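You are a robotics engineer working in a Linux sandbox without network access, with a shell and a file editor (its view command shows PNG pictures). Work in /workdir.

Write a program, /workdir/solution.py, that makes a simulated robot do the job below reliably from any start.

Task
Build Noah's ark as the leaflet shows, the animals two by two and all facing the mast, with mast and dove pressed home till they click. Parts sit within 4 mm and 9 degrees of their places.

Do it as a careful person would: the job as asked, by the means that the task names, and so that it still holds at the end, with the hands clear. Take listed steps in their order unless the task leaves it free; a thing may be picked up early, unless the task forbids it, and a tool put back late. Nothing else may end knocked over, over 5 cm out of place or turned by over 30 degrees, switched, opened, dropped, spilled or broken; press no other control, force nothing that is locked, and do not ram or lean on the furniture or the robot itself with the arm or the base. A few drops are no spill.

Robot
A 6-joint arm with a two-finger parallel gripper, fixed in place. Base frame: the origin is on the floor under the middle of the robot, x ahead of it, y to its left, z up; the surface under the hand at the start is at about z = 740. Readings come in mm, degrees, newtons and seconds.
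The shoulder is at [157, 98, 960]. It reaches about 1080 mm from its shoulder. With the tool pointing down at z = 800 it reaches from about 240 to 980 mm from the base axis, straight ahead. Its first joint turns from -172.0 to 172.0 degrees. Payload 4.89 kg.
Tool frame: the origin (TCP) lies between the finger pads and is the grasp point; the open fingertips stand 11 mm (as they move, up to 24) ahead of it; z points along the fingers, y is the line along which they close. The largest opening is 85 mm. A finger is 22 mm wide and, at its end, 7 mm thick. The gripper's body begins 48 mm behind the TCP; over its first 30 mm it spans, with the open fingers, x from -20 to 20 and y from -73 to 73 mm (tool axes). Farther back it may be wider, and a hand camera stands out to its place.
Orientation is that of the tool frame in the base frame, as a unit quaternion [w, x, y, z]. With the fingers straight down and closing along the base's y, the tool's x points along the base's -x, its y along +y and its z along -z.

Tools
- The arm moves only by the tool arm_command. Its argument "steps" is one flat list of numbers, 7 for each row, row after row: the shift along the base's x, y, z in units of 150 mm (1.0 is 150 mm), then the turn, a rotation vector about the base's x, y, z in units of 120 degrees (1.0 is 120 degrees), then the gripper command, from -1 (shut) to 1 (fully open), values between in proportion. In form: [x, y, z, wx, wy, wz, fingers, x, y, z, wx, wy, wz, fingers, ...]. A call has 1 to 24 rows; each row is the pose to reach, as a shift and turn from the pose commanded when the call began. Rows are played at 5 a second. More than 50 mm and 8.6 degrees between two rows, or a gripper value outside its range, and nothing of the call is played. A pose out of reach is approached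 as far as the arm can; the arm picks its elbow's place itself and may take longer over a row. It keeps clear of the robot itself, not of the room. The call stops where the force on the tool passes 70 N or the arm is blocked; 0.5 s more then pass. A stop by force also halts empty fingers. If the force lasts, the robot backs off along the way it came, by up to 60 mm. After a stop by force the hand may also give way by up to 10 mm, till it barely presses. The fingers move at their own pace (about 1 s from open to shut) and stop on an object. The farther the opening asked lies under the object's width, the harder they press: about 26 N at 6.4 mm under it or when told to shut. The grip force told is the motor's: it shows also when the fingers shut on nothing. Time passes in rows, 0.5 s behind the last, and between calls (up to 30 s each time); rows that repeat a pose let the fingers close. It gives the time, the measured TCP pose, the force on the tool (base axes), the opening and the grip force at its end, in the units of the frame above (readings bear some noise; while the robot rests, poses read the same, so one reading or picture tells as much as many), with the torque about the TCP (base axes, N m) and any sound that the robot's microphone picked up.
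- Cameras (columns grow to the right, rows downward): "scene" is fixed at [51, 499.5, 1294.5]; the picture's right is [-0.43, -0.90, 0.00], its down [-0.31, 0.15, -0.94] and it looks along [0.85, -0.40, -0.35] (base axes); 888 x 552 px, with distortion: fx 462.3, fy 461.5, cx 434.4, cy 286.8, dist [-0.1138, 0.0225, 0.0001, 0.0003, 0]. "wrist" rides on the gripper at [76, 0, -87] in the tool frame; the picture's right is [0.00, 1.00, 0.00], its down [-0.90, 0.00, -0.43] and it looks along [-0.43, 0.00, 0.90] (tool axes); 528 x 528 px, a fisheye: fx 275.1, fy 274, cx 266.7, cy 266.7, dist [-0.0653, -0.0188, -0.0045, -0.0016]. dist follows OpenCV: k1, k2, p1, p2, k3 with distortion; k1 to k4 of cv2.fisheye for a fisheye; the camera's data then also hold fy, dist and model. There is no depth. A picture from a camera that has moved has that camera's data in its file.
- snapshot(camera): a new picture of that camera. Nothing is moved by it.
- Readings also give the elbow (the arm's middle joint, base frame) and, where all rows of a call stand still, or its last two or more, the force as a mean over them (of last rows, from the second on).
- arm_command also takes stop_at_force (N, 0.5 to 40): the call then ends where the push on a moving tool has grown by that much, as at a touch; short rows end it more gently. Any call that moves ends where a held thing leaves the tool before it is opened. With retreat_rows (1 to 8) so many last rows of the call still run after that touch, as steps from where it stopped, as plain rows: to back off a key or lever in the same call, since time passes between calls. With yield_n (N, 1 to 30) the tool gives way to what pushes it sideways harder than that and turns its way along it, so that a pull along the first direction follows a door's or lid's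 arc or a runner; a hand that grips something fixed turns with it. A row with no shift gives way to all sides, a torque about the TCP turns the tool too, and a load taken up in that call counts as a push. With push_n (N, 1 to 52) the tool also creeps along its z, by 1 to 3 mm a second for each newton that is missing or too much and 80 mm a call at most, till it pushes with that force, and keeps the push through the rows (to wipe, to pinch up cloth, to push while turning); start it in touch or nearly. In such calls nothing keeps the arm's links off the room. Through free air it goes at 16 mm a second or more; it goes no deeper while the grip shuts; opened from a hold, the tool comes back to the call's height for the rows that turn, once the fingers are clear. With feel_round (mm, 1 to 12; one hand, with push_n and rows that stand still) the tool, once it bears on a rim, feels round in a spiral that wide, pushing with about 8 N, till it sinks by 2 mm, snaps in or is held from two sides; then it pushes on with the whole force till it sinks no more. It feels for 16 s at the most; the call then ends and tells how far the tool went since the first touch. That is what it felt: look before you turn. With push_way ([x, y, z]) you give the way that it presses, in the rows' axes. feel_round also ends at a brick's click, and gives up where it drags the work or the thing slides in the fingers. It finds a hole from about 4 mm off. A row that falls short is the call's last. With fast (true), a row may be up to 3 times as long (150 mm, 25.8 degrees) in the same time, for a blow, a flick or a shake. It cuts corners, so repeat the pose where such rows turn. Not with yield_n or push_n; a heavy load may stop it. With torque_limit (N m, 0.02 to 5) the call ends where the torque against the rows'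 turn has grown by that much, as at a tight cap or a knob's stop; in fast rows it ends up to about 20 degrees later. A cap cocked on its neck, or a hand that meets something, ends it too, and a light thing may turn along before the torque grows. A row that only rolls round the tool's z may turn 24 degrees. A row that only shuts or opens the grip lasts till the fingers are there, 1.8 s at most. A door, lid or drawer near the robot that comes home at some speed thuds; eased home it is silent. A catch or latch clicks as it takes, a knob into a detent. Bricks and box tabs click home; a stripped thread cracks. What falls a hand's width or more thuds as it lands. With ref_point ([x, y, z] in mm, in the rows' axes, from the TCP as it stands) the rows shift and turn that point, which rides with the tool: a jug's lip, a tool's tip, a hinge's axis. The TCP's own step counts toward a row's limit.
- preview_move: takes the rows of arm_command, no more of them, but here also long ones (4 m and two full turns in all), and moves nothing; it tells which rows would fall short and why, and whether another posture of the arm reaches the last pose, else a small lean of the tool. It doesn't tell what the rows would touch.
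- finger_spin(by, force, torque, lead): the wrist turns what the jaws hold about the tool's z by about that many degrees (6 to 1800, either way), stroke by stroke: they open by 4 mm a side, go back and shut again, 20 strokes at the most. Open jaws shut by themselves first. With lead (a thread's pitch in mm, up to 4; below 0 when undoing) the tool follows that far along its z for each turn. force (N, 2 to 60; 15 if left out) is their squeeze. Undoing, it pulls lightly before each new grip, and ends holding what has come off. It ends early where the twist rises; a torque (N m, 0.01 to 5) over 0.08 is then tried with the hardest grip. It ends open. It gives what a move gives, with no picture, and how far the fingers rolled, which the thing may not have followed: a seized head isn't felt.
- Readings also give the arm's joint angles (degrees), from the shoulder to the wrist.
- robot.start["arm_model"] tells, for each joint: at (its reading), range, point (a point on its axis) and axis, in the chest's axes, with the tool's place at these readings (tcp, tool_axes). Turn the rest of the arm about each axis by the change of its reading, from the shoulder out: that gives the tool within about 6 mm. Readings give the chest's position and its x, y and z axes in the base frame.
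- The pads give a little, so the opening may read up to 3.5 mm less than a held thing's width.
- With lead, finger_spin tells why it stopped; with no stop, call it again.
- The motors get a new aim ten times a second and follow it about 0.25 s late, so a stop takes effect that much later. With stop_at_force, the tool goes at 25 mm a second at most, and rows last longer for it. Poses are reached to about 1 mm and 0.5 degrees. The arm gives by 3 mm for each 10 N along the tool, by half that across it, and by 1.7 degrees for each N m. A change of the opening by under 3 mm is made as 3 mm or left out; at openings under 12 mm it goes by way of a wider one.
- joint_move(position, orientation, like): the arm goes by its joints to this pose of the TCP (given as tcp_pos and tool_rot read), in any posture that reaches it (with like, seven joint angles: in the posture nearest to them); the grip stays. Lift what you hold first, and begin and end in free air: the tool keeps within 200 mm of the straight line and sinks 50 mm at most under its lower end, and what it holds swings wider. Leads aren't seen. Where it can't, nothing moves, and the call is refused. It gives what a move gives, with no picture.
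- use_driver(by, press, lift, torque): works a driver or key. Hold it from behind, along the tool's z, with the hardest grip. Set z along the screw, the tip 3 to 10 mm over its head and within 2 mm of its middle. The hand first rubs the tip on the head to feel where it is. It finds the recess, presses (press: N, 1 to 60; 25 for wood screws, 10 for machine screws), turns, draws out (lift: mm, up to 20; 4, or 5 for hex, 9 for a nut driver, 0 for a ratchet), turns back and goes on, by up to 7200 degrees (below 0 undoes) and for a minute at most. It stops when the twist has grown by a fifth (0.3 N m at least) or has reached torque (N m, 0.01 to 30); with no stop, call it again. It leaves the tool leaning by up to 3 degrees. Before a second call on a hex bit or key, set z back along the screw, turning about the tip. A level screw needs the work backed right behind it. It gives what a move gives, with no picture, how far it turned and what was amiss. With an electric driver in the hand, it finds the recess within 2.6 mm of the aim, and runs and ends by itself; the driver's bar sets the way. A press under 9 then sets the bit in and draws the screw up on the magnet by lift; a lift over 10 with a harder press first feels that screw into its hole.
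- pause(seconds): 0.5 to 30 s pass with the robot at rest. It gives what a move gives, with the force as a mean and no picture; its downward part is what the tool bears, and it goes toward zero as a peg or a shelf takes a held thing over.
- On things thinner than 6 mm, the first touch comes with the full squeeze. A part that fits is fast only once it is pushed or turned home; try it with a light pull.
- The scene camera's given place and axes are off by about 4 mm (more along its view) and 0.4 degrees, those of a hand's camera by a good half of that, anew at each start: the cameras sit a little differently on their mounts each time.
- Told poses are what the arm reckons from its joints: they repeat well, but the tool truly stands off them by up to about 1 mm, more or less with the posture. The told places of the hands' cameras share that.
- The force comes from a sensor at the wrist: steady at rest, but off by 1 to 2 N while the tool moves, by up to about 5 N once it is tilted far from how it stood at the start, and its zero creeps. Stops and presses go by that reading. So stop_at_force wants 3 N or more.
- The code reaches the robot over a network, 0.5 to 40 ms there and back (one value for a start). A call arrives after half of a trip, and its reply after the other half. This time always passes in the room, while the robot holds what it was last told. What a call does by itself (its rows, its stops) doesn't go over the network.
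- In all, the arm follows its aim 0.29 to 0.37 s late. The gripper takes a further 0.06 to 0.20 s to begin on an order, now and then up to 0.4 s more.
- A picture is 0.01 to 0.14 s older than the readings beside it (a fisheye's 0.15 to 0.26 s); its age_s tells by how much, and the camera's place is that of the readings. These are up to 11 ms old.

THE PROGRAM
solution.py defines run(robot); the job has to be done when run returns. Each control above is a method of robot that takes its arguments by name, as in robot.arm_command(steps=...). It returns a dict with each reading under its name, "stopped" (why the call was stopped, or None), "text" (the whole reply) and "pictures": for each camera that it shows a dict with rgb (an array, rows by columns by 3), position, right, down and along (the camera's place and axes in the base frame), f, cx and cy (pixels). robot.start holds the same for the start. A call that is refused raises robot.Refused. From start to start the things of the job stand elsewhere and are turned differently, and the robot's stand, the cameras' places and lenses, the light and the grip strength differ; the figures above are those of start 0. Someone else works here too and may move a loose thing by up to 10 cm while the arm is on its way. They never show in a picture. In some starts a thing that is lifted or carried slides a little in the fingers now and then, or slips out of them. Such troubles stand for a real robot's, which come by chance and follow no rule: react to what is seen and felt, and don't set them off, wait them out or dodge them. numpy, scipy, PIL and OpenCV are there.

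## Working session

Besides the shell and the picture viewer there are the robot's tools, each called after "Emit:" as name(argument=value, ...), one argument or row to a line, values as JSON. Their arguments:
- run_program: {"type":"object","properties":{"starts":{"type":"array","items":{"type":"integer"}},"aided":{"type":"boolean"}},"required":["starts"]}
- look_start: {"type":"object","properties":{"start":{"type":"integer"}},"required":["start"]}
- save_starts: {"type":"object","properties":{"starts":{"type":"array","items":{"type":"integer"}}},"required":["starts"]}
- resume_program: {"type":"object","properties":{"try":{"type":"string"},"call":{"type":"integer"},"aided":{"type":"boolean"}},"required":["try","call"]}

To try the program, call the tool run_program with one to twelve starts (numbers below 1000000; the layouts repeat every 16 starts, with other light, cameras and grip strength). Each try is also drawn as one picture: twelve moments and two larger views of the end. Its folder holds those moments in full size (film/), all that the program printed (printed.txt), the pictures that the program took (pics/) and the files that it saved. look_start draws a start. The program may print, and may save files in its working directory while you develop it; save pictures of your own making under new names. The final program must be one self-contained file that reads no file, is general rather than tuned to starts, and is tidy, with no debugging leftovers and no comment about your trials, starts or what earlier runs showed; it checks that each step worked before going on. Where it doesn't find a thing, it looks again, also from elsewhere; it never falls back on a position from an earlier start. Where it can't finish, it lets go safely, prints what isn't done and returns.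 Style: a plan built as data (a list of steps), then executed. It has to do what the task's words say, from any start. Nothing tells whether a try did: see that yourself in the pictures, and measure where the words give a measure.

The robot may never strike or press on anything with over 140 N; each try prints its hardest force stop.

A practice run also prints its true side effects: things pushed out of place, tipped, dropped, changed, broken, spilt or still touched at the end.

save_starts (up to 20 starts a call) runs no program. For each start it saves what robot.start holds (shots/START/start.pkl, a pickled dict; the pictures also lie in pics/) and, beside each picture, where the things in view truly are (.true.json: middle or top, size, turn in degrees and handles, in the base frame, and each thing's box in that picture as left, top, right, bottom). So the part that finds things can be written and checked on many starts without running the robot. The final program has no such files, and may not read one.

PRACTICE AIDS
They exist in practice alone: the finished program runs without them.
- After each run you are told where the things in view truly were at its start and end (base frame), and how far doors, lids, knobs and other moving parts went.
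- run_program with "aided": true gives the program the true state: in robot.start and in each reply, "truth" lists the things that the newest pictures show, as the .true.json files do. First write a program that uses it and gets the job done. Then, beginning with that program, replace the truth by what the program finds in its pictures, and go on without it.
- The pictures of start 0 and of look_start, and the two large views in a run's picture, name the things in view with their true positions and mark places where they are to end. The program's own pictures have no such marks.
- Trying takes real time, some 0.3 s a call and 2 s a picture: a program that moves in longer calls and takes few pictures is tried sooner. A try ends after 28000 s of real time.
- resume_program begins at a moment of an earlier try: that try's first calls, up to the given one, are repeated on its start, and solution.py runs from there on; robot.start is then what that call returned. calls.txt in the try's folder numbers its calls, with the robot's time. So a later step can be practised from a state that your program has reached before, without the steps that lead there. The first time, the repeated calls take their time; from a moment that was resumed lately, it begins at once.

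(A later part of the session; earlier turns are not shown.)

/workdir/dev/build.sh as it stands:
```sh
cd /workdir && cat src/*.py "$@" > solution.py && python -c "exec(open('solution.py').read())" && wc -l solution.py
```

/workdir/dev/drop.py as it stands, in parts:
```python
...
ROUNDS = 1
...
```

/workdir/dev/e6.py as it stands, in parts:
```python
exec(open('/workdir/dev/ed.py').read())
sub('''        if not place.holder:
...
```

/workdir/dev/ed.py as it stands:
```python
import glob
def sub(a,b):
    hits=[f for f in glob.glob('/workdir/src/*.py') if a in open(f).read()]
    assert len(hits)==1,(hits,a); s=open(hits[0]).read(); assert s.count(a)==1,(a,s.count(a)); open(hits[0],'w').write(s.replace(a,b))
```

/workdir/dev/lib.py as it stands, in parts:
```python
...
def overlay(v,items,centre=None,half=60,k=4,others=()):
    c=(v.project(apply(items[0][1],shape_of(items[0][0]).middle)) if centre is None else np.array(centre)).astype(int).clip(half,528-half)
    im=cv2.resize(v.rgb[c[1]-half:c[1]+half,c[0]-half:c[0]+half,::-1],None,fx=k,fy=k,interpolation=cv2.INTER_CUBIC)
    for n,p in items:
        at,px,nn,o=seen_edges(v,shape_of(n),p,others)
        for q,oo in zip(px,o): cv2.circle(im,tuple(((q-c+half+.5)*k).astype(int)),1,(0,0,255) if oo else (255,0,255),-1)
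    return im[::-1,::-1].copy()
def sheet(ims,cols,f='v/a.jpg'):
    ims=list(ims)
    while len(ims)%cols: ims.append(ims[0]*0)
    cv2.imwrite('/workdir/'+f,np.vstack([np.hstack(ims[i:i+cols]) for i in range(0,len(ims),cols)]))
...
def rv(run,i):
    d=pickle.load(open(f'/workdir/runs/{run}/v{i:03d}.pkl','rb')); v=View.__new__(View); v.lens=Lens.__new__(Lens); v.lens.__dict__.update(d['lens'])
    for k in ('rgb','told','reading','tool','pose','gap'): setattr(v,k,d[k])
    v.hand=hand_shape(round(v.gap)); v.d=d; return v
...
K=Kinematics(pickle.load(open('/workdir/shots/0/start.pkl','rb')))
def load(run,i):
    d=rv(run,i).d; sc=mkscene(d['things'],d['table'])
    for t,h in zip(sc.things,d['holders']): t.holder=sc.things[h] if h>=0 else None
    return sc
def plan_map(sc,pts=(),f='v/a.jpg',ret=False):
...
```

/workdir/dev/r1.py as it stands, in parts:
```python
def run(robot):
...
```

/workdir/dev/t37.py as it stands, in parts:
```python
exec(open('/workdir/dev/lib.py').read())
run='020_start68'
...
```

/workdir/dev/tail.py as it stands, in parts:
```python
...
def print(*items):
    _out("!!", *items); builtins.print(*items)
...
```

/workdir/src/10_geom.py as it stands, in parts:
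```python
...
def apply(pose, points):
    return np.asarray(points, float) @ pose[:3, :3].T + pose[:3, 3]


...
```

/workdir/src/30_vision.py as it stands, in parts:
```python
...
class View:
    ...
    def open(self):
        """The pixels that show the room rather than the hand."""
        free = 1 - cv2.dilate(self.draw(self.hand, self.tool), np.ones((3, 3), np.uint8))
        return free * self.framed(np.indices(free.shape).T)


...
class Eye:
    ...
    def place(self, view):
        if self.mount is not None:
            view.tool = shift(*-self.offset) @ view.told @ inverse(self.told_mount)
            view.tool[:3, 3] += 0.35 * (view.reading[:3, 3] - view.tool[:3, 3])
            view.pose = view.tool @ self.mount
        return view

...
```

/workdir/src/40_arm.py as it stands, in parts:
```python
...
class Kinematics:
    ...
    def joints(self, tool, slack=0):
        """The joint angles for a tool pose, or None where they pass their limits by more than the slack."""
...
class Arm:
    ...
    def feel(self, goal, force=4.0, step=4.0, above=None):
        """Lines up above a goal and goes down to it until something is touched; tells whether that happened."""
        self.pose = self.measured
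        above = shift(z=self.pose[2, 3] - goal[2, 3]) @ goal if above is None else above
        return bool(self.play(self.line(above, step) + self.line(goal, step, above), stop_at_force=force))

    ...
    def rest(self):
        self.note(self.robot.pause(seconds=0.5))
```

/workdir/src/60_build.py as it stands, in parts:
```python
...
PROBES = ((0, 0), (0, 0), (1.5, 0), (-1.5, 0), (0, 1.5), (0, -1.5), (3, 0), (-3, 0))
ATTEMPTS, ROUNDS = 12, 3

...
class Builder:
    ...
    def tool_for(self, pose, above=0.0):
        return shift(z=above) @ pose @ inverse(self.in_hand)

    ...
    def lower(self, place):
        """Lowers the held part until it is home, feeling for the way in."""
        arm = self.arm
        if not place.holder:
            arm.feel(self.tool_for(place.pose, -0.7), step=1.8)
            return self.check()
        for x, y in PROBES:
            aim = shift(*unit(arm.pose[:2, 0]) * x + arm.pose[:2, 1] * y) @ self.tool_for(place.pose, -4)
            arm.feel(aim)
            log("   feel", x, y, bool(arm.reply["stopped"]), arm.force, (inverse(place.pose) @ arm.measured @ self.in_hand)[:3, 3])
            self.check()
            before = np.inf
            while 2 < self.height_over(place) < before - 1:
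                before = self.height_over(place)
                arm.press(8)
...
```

Emit:
resume_program(
  try="020_start68",
  call=113,
  aided=true,
)

```text
start 68: the program ran to its end; ended at 234 s after 5 calls; force stops 0; side effects: none; picture: runs/026_start68/film.png
truly, at the start (base frame, mm): ark hull middle [639.0, 350.0, 763.0], turned -45.0 degrees; cabin gable middle [205.0, 480.0, 782.0], turned -59.0 degrees; cabin wall middle [252.0, 509.0, 764.0], turned -59.0 degrees; cabin gable middle [299.0, 538.0, 782.0], turned -59.0 degrees; cabin wall middle [346.0, 566.0, 764.0], turned -59.0 degrees; cabin roof middle [950.0, 50.0, 766.0], turned -113.0 degrees; wooden sheep middle [469.0, 244.0, 760.0], turned -57.0 degrees; wooden giraffe middle [549.0, 612.0, 782.0], turned -43.0 degrees; wooden lion middle [675.0, 96.0, 764.0], turned -6.0 degrees; wooden elephant middle [391.0, 330.0, 764.0], turned 34.0 degrees; wooden lion middle [446.0, 194.0, 764.0], turned -134.0 degrees; wooden elephant middle [572.0, 257.0, 764.0], turned -60.0 degrees; wooden sheep middle [741.0, -66.0, 760.0], turned 99.0 degrees; wooden giraffe middle [644.0, 159.0, 782.0], turned -67.0 degrees; blue peg doll middle [727.0, -130.0, 767.0], turned -87.0 degrees; purple peg doll middle [783.0, 107.0, 767.0], turned 25.0 degrees
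truly, at the end (base frame, mm): ark hull middle [639.0, 350.0, 763.0], turned -45.0 degrees; cabin gable middle [664.0, 324.0, 813.0], turned 45.0 degrees; cabin wall middle [252.0, 509.0, 764.0], turned -58.0 degrees; cabin gable middle [287.0, 645.0, 755.0], turned -146.0 degrees; cabin wall middle [346.0, 566.0, 764.0], turned -58.0 degrees; cabin roof middle [950.0, 50.0, 766.0], turned -113.0 degrees; wooden sheep middle [469.0, 244.0, 760.0], turned -57.0 degrees; wooden giraffe middle [549.0, 612.0, 782.0], turned -43.0 degrees; wooden lion middle [675.0, 96.0, 764.0], turned -6.0 degrees; wooden elephant middle [391.0, 330.0, 764.0], turned 34.0 degrees; wooden lion middle [446.0, 194.0, 764.0], turned -134.0 degrees; wooden elephant middle [572.0, 257.0, 764.0], turned -60.0 degrees; wooden sheep middle [741.0, -66.0, 760.0], turned 99.0 degrees; wooden giraffe middle [644.0, 159.0, 782.0], turned -67.0 degrees; blue peg doll middle [727.0, -130.0, 767.0], turned -87.0 degrees; purple peg doll middle [783.0, 107.0, 767.0], turned 25.0 degrees
soft 75.2 0.1 [287.0, 645.0, 755.0] 70
open 1 83.2 0.1 [287.0, 645.0, 755.0] 70
```

```bash
cd /workdir && cat > dev/e7.py <<'E'
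exec(open('/workdir/dev/ed.py').read())
sub('''            arm.feel(self.tool_for(place.pose, -0.7), step=1.8)
''','''            arm.feel(self.tool_for(place.pose, -0.7), step=1.8)
            arm.rest()
''')
sub('ATTEMPTS, ROUNDS = 12, 3','ATTEMPTS, ROUNDS = 20, 3')
E
python dev/e7.py; python -c "
import pickle; print([k for k in pickle.load(open('shots/0/start.pkl','rb'))])"; rm -f runs/00[2-9]*/v*.pkl; sh dev/build.sh dev/tail.py dev/drop.py
```

```text
['stopped', 'text', 't', 'tcp_pos', 'tool_rot', 'wrist_force', 'ft_torque', 'finger_gap', 'gripper_force', 'joint angles', 'elbow', 'chest position', 'chest axes', 'pictures', 'arm_model']
2119 solution.py
```

Emit:
run_program(
  starts=[69,70,71,72,73,74,84],
  aided=true,
)

```text
start 69: the program ran to its end; ended at 1779 s after 916 calls; force stops 0; side effects: none; picture: runs/027_start69/film.png
truly, at the start (base frame, mm): ark hull middle [754.0, 369.0, 763.0], turned -43.0 degrees; cabin gable middle [345.0, 428.0, 782.0], turned -45.0 degrees; cabin wall middle [384.0, 467.0, 764.0], turned -45.0 degrees; cabin gable middle [422.0, 506.0, 782.0], turned -45.0 degrees; cabin wall middle [461.0, 545.0, 764.0], turned -45.0 degrees; cabin roof middle [978.0, 147.0, 766.0], turned -36.0 degrees; wooden sheep middle [616.0, 251.0, 760.0], turned 92.0 degrees; wooden giraffe middle [587.0, 588.0, 782.0], turned 111.0 degrees; wooden lion middle [494.0, 412.0, 764.0], turned -3.0 degrees; wooden elephant middle [528.0, 254.0, 764.0], turned 32.0 degrees; wooden lion middle [670.0, 279.0, 764.0], turned -45.0 degrees; wooden elephant middle [700.0, 175.0, 764.0], turned -149.0 degrees; wooden sheep middle [887.0, -113.0, 760.0], turned -43.0 degrees; wooden giraffe middle [749.0, 127.0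, 782.0], turned -24.0 degrees; blue peg doll middle [696.0, 114.0, 767.0], turned -113.0 degrees; purple peg doll middle [834.0, 128.0, 767.0], turned -6.0 degrees
truly, at the end (base frame, mm): ark hull middle [797.0, 362.0, 763.0], turned -46.0 degrees; cabin gable middle [823.0, 336.0, 813.0], turned 45.0 degrees; cabin wall middle [779.0, 344.0, 805.0], turned 134.0 degrees; cabin gable middle [772.0, 388.0, 813.0], turned 44.0 degrees; cabin wall middle [816.0, 380.0, 806.0], turned -45.0 degrees; cabin roof middle [797.0, 363.0, 844.0], turned -45.0 degrees; wooden sheep middle [680.0, 443.0, 796.0], turned -45.0 degrees; wooden giraffe middle [880.0, 317.0, 818.0], turned -46.0 degrees; wooden lion middle [914.0, 281.0, 800.0], turned -46.0 degrees; wooden elephant middle [755.0, 443.0, 800.0], turned -46.0 degrees; wooden lion middle [876.0, 243.0, 800.0], turned -46.0 degrees; wooden elephant middle [716.0, 406.0, 800.0], turned -46.0 degrees; wooden sheep middle [718.0, 481.0, 796.0], turned -46.0 degrees; wooden giraffe middle [841.0, 280.0, 818.0], turned -46.0 degrees; blue peg doll middle [650.0, 481.0, 803.0], turned -44.0 degrees; purple peg doll middle [681.0, 511.0, 803.0], turned -45.0 degrees
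The ark is built.

start 70: the program ran to its end; ended at 1753 s after 866 calls; force stops 0; side effects: none; picture: runs/027_start70/film.png
truly, at the start (base frame, mm): ark hull middle [714.0, 467.0, 763.0], turned -45.0 degrees; cabin gable middle [338.0, 627.0, 782.0], turned -46.0 degrees; cabin wall middle [377.0, 665.0, 764.0], turned -46.0 degrees; cabin gable middle [417.0, 703.0, 782.0], turned -46.0 degrees; cabin wall middle [457.0, 741.0, 764.0], turned -46.0 degrees; cabin roof middle [1051.0, 141.0, 766.0], turned 156.0 degrees; wooden sheep middle [690.0, 659.0, 760.0], turned 76.0 degrees; wooden giraffe middle [499.0, 490.0, 782.0], turned 155.0 degrees; wooden lion middle [689.0, 202.0, 764.0], turned -39.0 degrees; wooden elephant middle [593.0, 333.0, 764.0], turned -49.0 degrees; wooden lion middle [613.0, 388.0, 764.0], turned 79.0 degrees; wooden elephant middle [933.0, 277.0, 764.0], turned -95.0 degrees; wooden sheep middle [651.0, 294.0, 760.0], turned 25.0 degrees; wooden giraffe middle [718.0, 254.0, 782.0], turned 173.0 degrees; blue peg doll middle [770.0, 132.0, 767.0], turned -54.0 degrees; purple peg doll middle [890.0, 208.0, 767.0], turned 130.0 degrees
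truly, at the end (base frame, mm): ark hull middle [714.0, 466.0, 763.0], turned -45.0 degrees; cabin wall middle [695.0, 447.0, 805.0], turned -45.0 degrees; cabin gable middle [688.0, 491.0, 813.0], turned 46.0 degrees; cabin wall middle [732.0, 484.0, 805.0], turned -45.0 degrees; cabin roof middle [714.0, 466.0, 843.0], turned -45.0 degrees; wooden sheep middle [595.0, 546.0, 796.0], turned -45.0 degrees; wooden giraffe middle [758.0, 383.0, 818.0], turned -45.0 degrees; wooden lion middle [794.0, 348.0, 800.0], turned -45.0 degrees; wooden elephant middle [671.0, 548.0, 800.0], turned -45.0 degrees; wooden lion middle [832.0, 386.0, 800.0], turned -45.0 degrees; wooden elephant middle [632.0, 508.0, 800.0], turned -45.0 degrees; wooden sheep middle [634.0, 584.0, 796.0], turned -45.0 degrees; wooden giraffe middle [797.0, 422.0, 818.0], turned -45.0 degrees; blue peg doll middle [566.0, 582.0, 803.0], turned -44.0 degrees; purple peg doll middle [595.0, 613.0, 803.0], turned -45.0 degrees; lookout ring middle [909.0, 3.0, 748.0], turned 171.0 degrees
Not in place: mast, ring, dove

start 71: the program ran to its end; ended at 1330 s after 732 calls; force stops 0; side effects: ark wife on the floor; picture: runs/027_start71/film.png
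truly, at the start (base frame, mm): ark hull middle [679.0, 290.0, 763.0], turned -45.0 degrees; cabin gable middle [278.0, 451.0, 782.0], turned -53.0 degrees; cabin wall middle [322.0, 483.0, 764.0], turned -53.0 degrees; cabin gable middle [366.0, 516.0, 782.0], turned -53.0 degrees; cabin wall middle [410.0, 549.0, 764.0], turned -53.0 degrees; cabin roof middle [1017.0, -19.0, 766.0], turned -50.0 degrees; wooden sheep middle [422.0, 232.0, 760.0], turned -84.0 degrees; wooden giraffe middle [396.0, 371.0, 782.0], turned 147.0 degrees; wooden lion middle [499.0, 265.0, 764.0], turned -142.0 degrees; wooden elephant middle [547.0, 119.0, 764.0], turned -82.0 degrees; wooden lion middle [579.0, 229.0, 764.0], turned 14.0 degrees; wooden elephant middle [714.0, 73.0, 764.0], turned -10.0 degrees; wooden sheep middle [616.0, 66.0, 760.0], turned 147.0 degrees; wooden giraffe middle [678.0, 8.0, 782.0], turned -179.0 degrees; blue peg doll middle [885.0, -161.0, 767.0], turned 28.0 degrees; purple peg doll middle [803.0, -183.0, 767.0], turned 72.0 degrees
truly, at the end (base frame, mm): ark hull middle [679.0, 289.0, 763.0], turned -45.0 degrees; cabin gable middle [654.0, 315.0, 813.0], turned 45.0 degrees; cabin wall middle [697.0, 308.0, 805.0], turned 135.0 degrees; cabin wall middle [661.0, 271.0, 805.0], turned 135.0 degrees; cabin roof middle [679.0, 290.0, 843.0], turned 135.0 degrees; wooden sheep middle [561.0, 368.0, 796.0], turned -45.0 degrees; wooden giraffe middle [761.0, 244.0, 818.0], turned -45.0 degrees; wooden lion middle [759.0, 171.0, 800.0], turned -45.0 degrees; wooden elephant middle [636.0, 370.0, 800.0], turned -45.0 degrees; wooden lion middle [798.0, 208.0, 800.0], turned -45.0 degrees; wooden elephant middle [598.0, 332.0, 800.0], turned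 -45.0 degrees; wooden sheep middle [598.0, 407.0, 796.0], turned -45.0 degrees; wooden giraffe middle [724.0, 206.0, 818.0], turned -44.0 degrees; blue peg doll middle [531.0, 407.0, 803.0], turned -43.0 degrees; lookout ring middle [811.0, 157.0, 866.0], turned -171.0 degrees; wooden rainbow middle [722.0, 331.0, 838.0], turned -45.0 degrees
Not in place: purple doll

start 72: the program ran to its end; ended at 1263 s after 682 calls; force stops 0; side effects: none; picture: runs/027_start72/film.png
truly, at the start (base frame, mm): ark hull middle [794.0, -65.0, 763.0], turned -90.0 degrees; cabin gable middle [640.0, 267.0, 782.0], turned -72.0 degrees; cabin wall middle [692.0, 284.0, 764.0], turned -72.0 degrees; cabin gable middle [744.0, 301.0, 782.0], turned -72.0 degrees; cabin wall middle [797.0, 318.0, 764.0], turned -72.0 degrees; cabin roof middle [800.0, -386.0, 766.0], turned -52.0 degrees; wooden sheep middle [613.0, -65.0, 760.0], turned 71.0 degrees; wooden giraffe middle [547.0, 93.0, 782.0], turned -133.0 degrees; wooden lion middle [649.0, 32.0, 764.0], turned -44.0 degrees; wooden elephant middle [906.0, 91.0, 764.0], turned 25.0 degrees; wooden lion middle [668.0, -292.0, 764.0], turned 5.0 degrees; wooden elephant middle [621.0, -222.0, 764.0], turned 128.0 degrees; wooden sheep middle [573.0, -161.0, 760.0], turned -148.0 degrees; wooden giraffe middle [628.0, 90.0, 782.0], turned 132.0 degrees; blue peg doll middle [788.0, -493.0, 767.0], turned -50.0 degrees; purple peg doll middle [530.0, -335.0, 767.0], turned -176.0 degrees
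truly, at the end (base frame, mm): ark hull middle [794.0, -65.0, 763.0], turned -90.0 degrees; cabin gable middle [794.0, -100.0, 813.0], turned 0.0 degrees; cabin wall middle [820.0, -64.0, 805.0], turned -91.0 degrees; cabin gable middle [794.0, -28.0, 813.0], turned 0.0 degrees; cabin wall middle [768.0, -64.0, 805.0], turned 89.0 degrees; cabin roof middle [794.0, -64.0, 843.0], turned 90.0 degrees; wooden sheep middle [768.0, 75.0, 796.0], turned -90.0 degrees; wooden giraffe middle [820.0, -156.0, 818.0], turned -90.0 degrees; wooden lion middle [820.0, -205.0, 800.0], turned -91.0 degrees; wooden elephant middle [767.0, 23.0, 800.0], turned -90.0 degrees; wooden lion middle [766.0, -205.0, 800.0], turned -91.0 degrees; wooden elephant middle [822.0, 23.0, 800.0], turned -90.0 degrees; wooden sheep middle [821.0, 75.0, 796.0], turned -91.0 degrees; wooden giraffe middle [767.0, -155.0, 818.0], turned -90.0 degrees; blue peg doll middle [774.0, 122.0, 803.0], turned -90.0 degrees; purple peg doll middle [816.0, 123.0, 803.0], turned -91.0 degrees
The ark is built.

start 73: the program ran to its end; ended at 1557 s after 776 calls; force stops 0; side effects: none; picture: runs/027_start73/film.png
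truly, at the start (base frame, mm): ark hull middle [843.0, 64.0, 763.0], turned -87.0 degrees; cabin gable middle [687.0, 392.0, 782.0], turned -87.0 degrees; cabin wall middle [742.0, 396.0, 764.0], turned -87.0 degrees; cabin gable middle [797.0, 399.0, 782.0], turned -87.0 degrees; cabin wall middle [851.0, 402.0, 764.0], turned -87.0 degrees; cabin roof middle [856.0, -243.0, 766.0], turned -92.0 degrees; wooden sheep middle [697.0, 117.0, 760.0], turned -80.0 degrees; wooden giraffe middle [953.0, 229.0, 782.0], turned 82.0 degrees; wooden lion middle [616.0, -145.0, 764.0], turned -64.0 degrees; wooden elephant middle [711.0, 16.0, 764.0], turned -103.0 degrees; wooden lion middle [595.0, 265.0, 764.0], turned -103.0 degrees; wooden elephant middle [651.0, 129.0, 764.0], turned -87.0 degrees; wooden sheep middle [599.0, 90.0, 760.0], turned 172.0 degrees; wooden giraffe middle [710.0, 189.0, 782.0], turned -107.0 degrees; blue peg doll middle [698.0, -223.0, 767.0], turned 89.0 degrees; purple peg doll middle [690.0, -60.0, 767.0], turned 29.0 degrees
truly, at the end (base frame, mm): ark hull middle [852.0, 61.0, 763.0], turned -90.0 degrees; cabin gable middle [853.0, 27.0, 813.0], turned 0.0 degrees; cabin wall middle [878.0, 62.0, 805.0], turned -90.0 degrees; cabin gable middle [852.0, 99.0, 813.0], turned 0.0 degrees; cabin wall middle [673.0, 545.0, 743.0], turned 180.0 degrees; cabin roof middle [856.0, -243.0, 766.0], turned -92.0 degrees; wooden sheep middle [879.0, 200.0, 796.0], turned -90.0 degrees; wooden giraffe middle [880.0, -29.0, 818.0], turned -90.0 degrees; wooden lion middle [825.0, -81.0, 800.0], turned -90.0 degrees; wooden elephant middle [878.0, 148.0, 800.0], turned -90.0 degrees; wooden lion middle [879.0, -80.0, 800.0], turned -89.0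 degrees; wooden elephant middle [824.0, 148.0, 800.0], turned -90.0 degrees; wooden sheep middle [824.0, 200.0, 796.0], turned -89.0 degrees; wooden giraffe middle [826.0, -30.0, 818.0], turned -90.0 degrees; blue peg doll middle [829.0, 248.0, 803.0], turned -90.0 degrees; purple peg doll middle [872.0, 248.0, 803.0], turned -89.0 degrees
Not in place: wall, roof

start 74: the program ran to its end; ended at 1357 s after 735 calls; force stops 0; side effects: none; picture: runs/027_start74/film.png
truly, at the start (base frame, mm): ark hull middle [714.0, 255.0, 763.0], turned -45.0 degrees; cabin gable middle [389.0, 438.0, 782.0], turned -42.0 degrees; cabin wall middle [425.0, 479.0, 764.0], turned -42.0 degrees; cabin gable middle [462.0, 520.0, 782.0], turned -42.0 degrees; cabin wall middle [499.0, 561.0, 764.0], turned -42.0 degrees; cabin roof middle [972.0, -6.0, 766.0], turned 39.0 degrees; wooden sheep middle [385.0, 282.0, 760.0], turned -108.0 degrees; wooden giraffe middle [352.0, 326.0, 782.0], turned 152.0 degrees; wooden lion middle [765.0, -58.0, 764.0], turned 94.0 degrees; wooden elephant middle [471.0, 310.0, 764.0], turned 154.0 degrees; wooden lion middle [626.0, 144.0, 764.0], turned 24.0 degrees; wooden elephant middle [531.0, 198.0, 764.0], turned 47.0 degrees; wooden sheep middle [668.0, 25.0, 760.0], turned 24.0 degrees; wooden giraffe middle [739.0, -154.0, 782.0], turned -34.0 degrees; blue peg doll middle [701.0, 63.0, 767.0], turned -60.0 degrees; purple peg doll middle [819.0, -193.0, 767.0], turned 143.0 degrees
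truly, at the end (base frame, mm): ark hull middle [714.0, 254.0, 763.0], turned -45.0 degrees; cabin gable middle [689.0, 280.0, 813.0], turned 45.0 degrees; cabin wall middle [732.0, 273.0, 805.0], turned -45.0 degrees; cabin wall middle [695.0, 236.0, 805.0], turned -45.0 degrees; cabin roof middle [715.0, 254.0, 843.0], turned -45.0 degrees; wooden sheep middle [597.0, 334.0, 796.0], turned -45.0 degrees; wooden giraffe middle [759.0, 171.0, 818.0], turned -46.0 degrees; wooden lion middle [795.0, 136.0, 800.0], turned -45.0 degrees; wooden elephant middle [633.0, 298.0, 800.0], turned -45.0 degrees; wooden lion middle [833.0, 173.0, 800.0], turned -45.0 degrees; wooden elephant middle [671.0, 336.0, 800.0], turned -45.0 degrees; wooden sheep middle [634.0, 372.0, 796.0], turned -45.0 degrees; wooden giraffe middle [796.0, 210.0, 818.0], turned -45.0 degrees; blue peg doll middle [567.0, 371.0, 803.0], turned -45.0 degrees; purple peg doll middle [596.0, 402.0, 803.0], turned -45.0 degrees; lookout ring middle [846.0, 122.0, 866.0], turned 118.0 degrees
The ark is built.

start 84: the program ran to its end; ended at 1753 s after 897 calls; force stops 0; side effects: ark sheep1 on the floor; picture: runs/027_start84/film.png
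truly, at the start (base frame, mm): ark hull middle [639.0, 350.0, 763.0], turned -45.0 degrees; cabin gable middle [205.0, 480.0, 782.0], turned -59.0 degrees; cabin wall middle [252.0, 509.0, 764.0], turned -59.0 degrees; cabin gable middle [299.0, 538.0, 782.0], turned -59.0 degrees; cabin wall middle [346.0, 566.0, 764.0], turned -59.0 degrees; cabin roof middle [950.0, 50.0, 766.0], turned -113.0 degrees; wooden sheep middle [469.0, 244.0, 760.0], turned -57.0 degrees; wooden giraffe middle [549.0, 612.0, 782.0], turned -43.0 degrees; wooden lion middle [675.0, 96.0, 764.0], turned -6.0 degrees; wooden elephant middle [391.0, 330.0, 764.0], turned 34.0 degrees; wooden lion middle [446.0, 194.0, 764.0], turned -134.0 degrees; wooden elephant middle [572.0, 257.0, 764.0], turned -60.0 degrees; wooden sheep middle [741.0, -66.0, 760.0], turned 99.0 degrees; wooden giraffe middle [644.0, 159.0, 782.0], turned -67.0 degrees; blue peg doll middle [727.0, -130.0, 767.0], turned -87.0 degrees; purple peg doll middle [783.0, 107.0, 767.0], turned 25.0 degrees
truly, at the end (base frame, mm): ark hull middle [639.0, 350.0, 763.0], turned -45.0 degrees; cabin gable middle [613.0, 376.0, 813.0], turned -135.0 degrees; cabin wall middle [656.0, 369.0, 805.0], turned -45.0 degrees; cabin wall middle [620.0, 332.0, 805.0], turned -45.0 degrees; cabin roof middle [639.0, 350.0, 843.0], turned 135.0 degrees; wooden sheep middle [559.0, 468.0, 796.0], turned -45.0 degrees; wooden giraffe middle [722.0, 306.0, 818.0], turned -45.0 degrees; wooden lion middle [719.0, 232.0, 800.0], turned -45.0 degrees; wooden elephant middle [597.0, 431.0, 800.0], turned -45.0 degrees; wooden lion middle [758.0, 269.0, 800.0], turned -45.0 degrees; wooden elephant middle [559.0, 393.0, 800.0], turned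 -45.0 degrees; wooden giraffe middle [683.0, 267.0, 818.0], turned -45.0 degrees; blue peg doll middle [491.0, 467.0, 803.0], turned -44.0 degrees; purple peg doll middle [522.0, 498.0, 803.0], turned -46.0 degrees; lookout ring middle [771.0, 218.0, 866.0], turned 148.0 degrees; wooden rainbow middle [681.0, 393.0, 838.0], turned -45.0 degrees
Not in place: sheep
```

```bash
cd /workdir && timeout 100 python dev/dr.py 027 | cut -c1-1300; grep -h SHORT runs/027*/log.txt | cut -c1-120 | head
```

```text
== 027_start69
OK  giraffe:w14c16->[752,174,740][0,0,1] | #102 | STOP stopped in row 4: the held thing left the tool; the commanded pose is now the measured one 0 None | LOST giraffe [846,296,881] | #103 .. found giraffe [856,242,793] -112 [0,-1,0] 0.96 | #106 .. | hull again 0.85 [42,-7,0] | !! roof: it is out of place | LOST roof [797,363,844] | placed giraffe [-0.62,-0.02,1.5] 0.77
recovered: gable wall wall* wall roof elephant lion giraffe* lion*
== 027_start70
OK  wall:w6c10->[250,715,740][0,0,1] | #37 | #38 | wall:w6c0->SEAT | #39 | LOST wall [373,659,765] | !! wall: the fingers missed it | #40 .. | found wall [501,644,757] -77 [-0.23,-0.96,-0.13] 0.92 | wall:w39c10->[455,528,743][0,-1,0] | #43 | #44 | wall:w39c14->[420,534,790][-1,0,0] | #45 | STOP stopped in row 24: the held thing left the tool; the commanded pose is now the measured one 15 None | LOST wall [420,534,890] | #46 .. | found wall [469,612,743] -121 [0,-1,0] 0.98 | wall:w39c11->[460,570,743][0,-1,0] | #49 | #50 | wall:w39c13->[465,558,790][1,0,0] | #51 | #52 | wall:w6c9->[450,545,740][0,0,1] | #53 | #54 | wall:w6c0->SEAT | #55 | #56 | #57 | placed wall [-0.13,-0.41,0] 0.21
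FAIL  #146 | face 1 | mast:w12c0->SEAT | #147 | LOST mast [849,140,841] | #148 .. | found mast [854,22,830] -138 [-0.06,-0.15,0.99] 0.62 | mast:w12c0->SEAT | #151 | LOST mast [854,22,830] | !! mast: it is not where it was seen | #152 .. | #155 .. | !! mast: it is not to be found
recovered: wall elephant elephant elephant* lion lion* sheep* blue doll
== 027_start71
FAIL  placed sheep [0.16,-0.29,0.74] 0.46 | #92 .. !! purple doll: it is not to be found
recovered: gable wall wall roof elephant sheep* purple doll ring dove rainbow
== 027_start72
recovered: wall wall giraffe lion sheep purple doll dove
== 027_start73
OK  wall:w39c14->[670,564,743][0,-1,0] | #32 | #33 | wall:w39c13->[640,547,790][1,0,0] | #34 | met [0.3,-0.4,2.8] [-0.36,0.27,21] | LOST wall [673,545,743] | !! wall: the fingers met something | #35 .. | found wall [673,545,743] 180 [0,-1,0] 0.98 | wall:w39c13->[640,547,790][1,0,0] | #38 | met [-0.1,-0.1,2.4] [-0.35,-0.25,21] | LOST wall [673,545,743] | !! wall: the fingers met something | #39 .. | found wall [673,545,743] -0.22 [0,1,0] 0.97 | wall:w39c13->[640,547,790][-1,0,0] | #42 | met [0.2,-0.9,2.3] [0.06,0.35,21] | LOST wall [672,545,743] | !! wall: the fingers met something | #43 .. | found wall [673,545,743] 180 [0,-1,0] 0.98 | wall:w39c13->[640,547,790][1,0,0] | #46 | met [0.4,-0.1,2.8] [-0.28,-0.09,21] | LOST wall [673,545,743] | !! wall: the fingers met something | #47 .. | found wall [673,546,743] 180 [0,-1,0] 0.98 | wall:w39c13->[640,547,790][1,0,0] | #50 | met [0.2,-0.1,1.9] [-0.44,-0.27,21] | LOST wall [673,545,743] | !! wall: the fingers met something | #51 .. | found wall [673,545,743] -0.23 [0,1,0] 0.98 | wall:w39c13->[640,547,790][-1,0,0] | #54 | met [-0.5,-0.8,2.6] [0.28,0.34,20] | LOST wall [672,545,743] | !! wall: the fingers met something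 | #55 .. | found wall [673,545,743] 180 [0,-1,0] 0.98 | wall:w39c13->[640,547,790][1,0,0] | #58 | met [-0.4,-0.4,2.4] [0
recovered: gable wall sheep mast
== 027_start74
recovered: gable gable wall roof* giraffe giraffe lion sheep mast dove rainbow
== 027_start84
OK  gable:w6c0->SEAT | #16 | LOST gable [629,337,841] | #17 .. LOST elephant [391,330,764] | found gable [392,346,745] -89 [-0.01,1,0.02] 0.95 | found elephant [391,272,747] -6 [0,1,0] 0.95 | gable:w74c7->[412,395,743][0,1,0] | #20 | LOST gable [392,346,745] | !! gable: the fingers missed it | #21 .. | found gable [371,347,743] 92 [0,-1,0] 0.97 | gable:w74c7->[412,395,743][0,-1,0] | #24 | #25 | gable:w76c14->[365,420,740][0,0,1] | #26 | #27 | gable:w6c0->SEAT | #28 | #29 | #30 | placed gable [-0.56,0.46,0] 0.37
OK  gable:w6c0->SEAT | #31 | LOST gable [365,420,777] | !! gable: it is not where it was seen | #32 .. | found gable [351,445,743] 30 [0,-1,0] 0.98 | gable:w76c13->[335,710,740][0,0,1] | #35 | #36 | gable:w6c0->SEAT | #37 LOST gable [335,710,777] | !! gable: it is not where it was seen | #38 .. | found gable [316,744,745] -150 [-0.01,1,0.02] 0.96 | gable:w76c14->[320,710,740][0,0,1] | #41 | #42 | gable:w6c0->SEAT | #43 | #44 | #45 | placed gable [0.35,0.38,0] 0.46
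OK  elephant:w48c2.4->[433,319,747][0,1,0] | #71 | #72 | elephant:w42c9->[434,330,740][0,0,1] | #73 | STOP stopped in row 6: the held thing left the tool; the commanded pose is now the measured one 31 None | LOST elephant [432,319,787] | #74 .. found elephant [429,325,747] -157 [0,1,0] 0.87 | elephant:w42c10->[430,334,740][0,0,1] | #77 | #78 | elephant:w14c0->SEAT | #79 | LOST elephant [590,388,931] | #80 .. found elephant [574,257,764] -61 [0,0,1] 0.92 | elephant:w14c0->SEAT | #83 | #84 | #85 | placed elephant [-0.52,0.28,0.01] 1.4
FAIL  sheep:w14c0->SEAT | #101 | LOST sheep [703,46,931] | :w14c0->SEAT | #105 | #106 | #107 | placed sheep [0.29,0.26,0.01] 0.31 | #108 .. !! sheep: it is not to be found
OK  dove:w12c0->SEAT | #146 | LOST dove [771,218,957] | #147 .. found dove [775,195,807] 12 [0,0,1] 0.75 | dove:w36c4->[755,90,740][0,0,1] | #150 | #151 | dove:w12c0->SEAT | #152 LOST dove [755,90,761] | !! dove: it is not where it was seen | #153 .. found dove [751,77,761] -122 [0,0,1] 0.94 | placed lion [-1.1,0.39,0.66] 0.71
recovered: giraffe lion mast rainbow
60 3
```

```bash
cd /workdir && cat > dev/t38.py <<'E'
exec(open('/workdir/dev/lib.py').read())
ims=[]
def full(run,k,items):
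    v=rv(run,k); im=overlay(v,items,(264,264),264,1); cv2.putText(im,f'{run[-2:]} #{k}',(3,15),0,.5,(255,255,255)); return im
sc=load('027_start73',34); ims.append(full('027_start73',35,[(t.name,t.pose) for t in sc.things if t.name in('board','rack')]))
ims.append(cv2.resize(plan_map(sc,[apply(rv('027_start73',34).tool,(0,0,-z)) for z in (0,100,200,300)],ret=True)[50:578,:528],(528,528)))
v=rv('027_start73',34); print(v.tool, K.joints(v.tool), v.gap)
for k in (101,102):
    sc=load('027_start69',k); ims.append(full('027_start69',k,[(t.name,t.pose) for t in load('027_start69',102).things if t.name in('giraffe',)]))
print(rv('027_start69',102).tool,rv('027_start69',102).gap)
for k in (148,150): ims.append(full('027_start70',k,[(t.name,t.pose) for t in load('027_start70',151).things if t.name in('mast',)]))
sheet(ims,3)
E
timeout 100 python dev/t38.py; grep -n "#9[0-9] \|#10[0-2] " -A3 runs/027_start69/log.txt | grep -v "refit\|^--" | cut -c1-130 | tail -22
```

```text
[[  0.71  -0.     0.71 661.58]
 [ -0.    -1.    -0.   544.57]
 [  0.71  -0.    -0.71 804.77]
 [  0.     0.     0.     1.  ]] [  40.59   53.95   84.89  176.08  117.56 -148.66] 50.8
[[ -0.32   0.9   -0.29 838.47]
 [  0.66   0.44   0.61 253.79]
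 [  0.68   0.    -0.73 856.75]
 [  0.     0.     0.     1.  ]] 56.4
215:#89 #90 #91   found lion [663.19, 255.49, 747.02] -87.39 [0.0, -1.0, 0.0] 0.96
218-   placed roof [-0.33, 0.54, 0.71] 0.38
224:#92 #93 #94   found giraffe [836.6, 260.05, 800.16] -39.67 [-0.98, -0.0, 0.2] 0.89
227-   placed roof [-0.29, 0.4, 0.85] 0.18
232-   grip 43.2 43.5 [-0.11, -0.42, 0.64] [-0.16, -0.03, 0.57]
233:#96    in hand 0.47 0.8 [0.67, 0.0, 2.59] [0.05, -2.27, -0.01] 0.86 False
234-lion t 1053.4 grasp [0.86, -18.93, 42.68] 43.5 10.59 [559.86, 324.76, 740.0] [0.0, 0.0, 1.0] False
236-   grip 43.2 43.5 [-0.41, -0.6, 1.16] [0.19, 0.24, 0.19]
237:#98    in hand -1.61 0.82 [-1.34, -0.28, 1.34] [-0.1, -0.83, 0.17] 0.87 False
238-lion t 1082.4 grasp [-0.0, 0.0, 38.49] 14 0.0 [876.67, 293.81, 776.12] [0.0, 0.0, 1.0] True
240-   grip 14.0 14 [-0.32, -0.23, 0.95] [0.01, -0.5, -0.35]
241:#100    in hand -5.96 0.82 [0.16, -0.09, -4.96] [0.02, 2.0, 0.16] 0.66 False
243-   feel 0 0 True [-0.1, -0.1, 1.2] [-0.31, 0.2, -0.25]
245-   placed lion [-0.62, 0.41, 0.0] 0.41
246-giraffe t 1107.4 grasp [-5.93, 0.0, 49.91] 14 16.43 [752.17, 173.75, 740.0] [0.0, 0.0, 1.0] False
248-   grip 14.4 14 [-1.73, -0.89, 4.3] [-0.71, 0.49, 1.65]
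249-STOP stopped in row 4: the held thing left the tool; the commanded pose is now the measured one 0.0 None
250-LOST giraffe [846.17, 296.1, 880.87]
```

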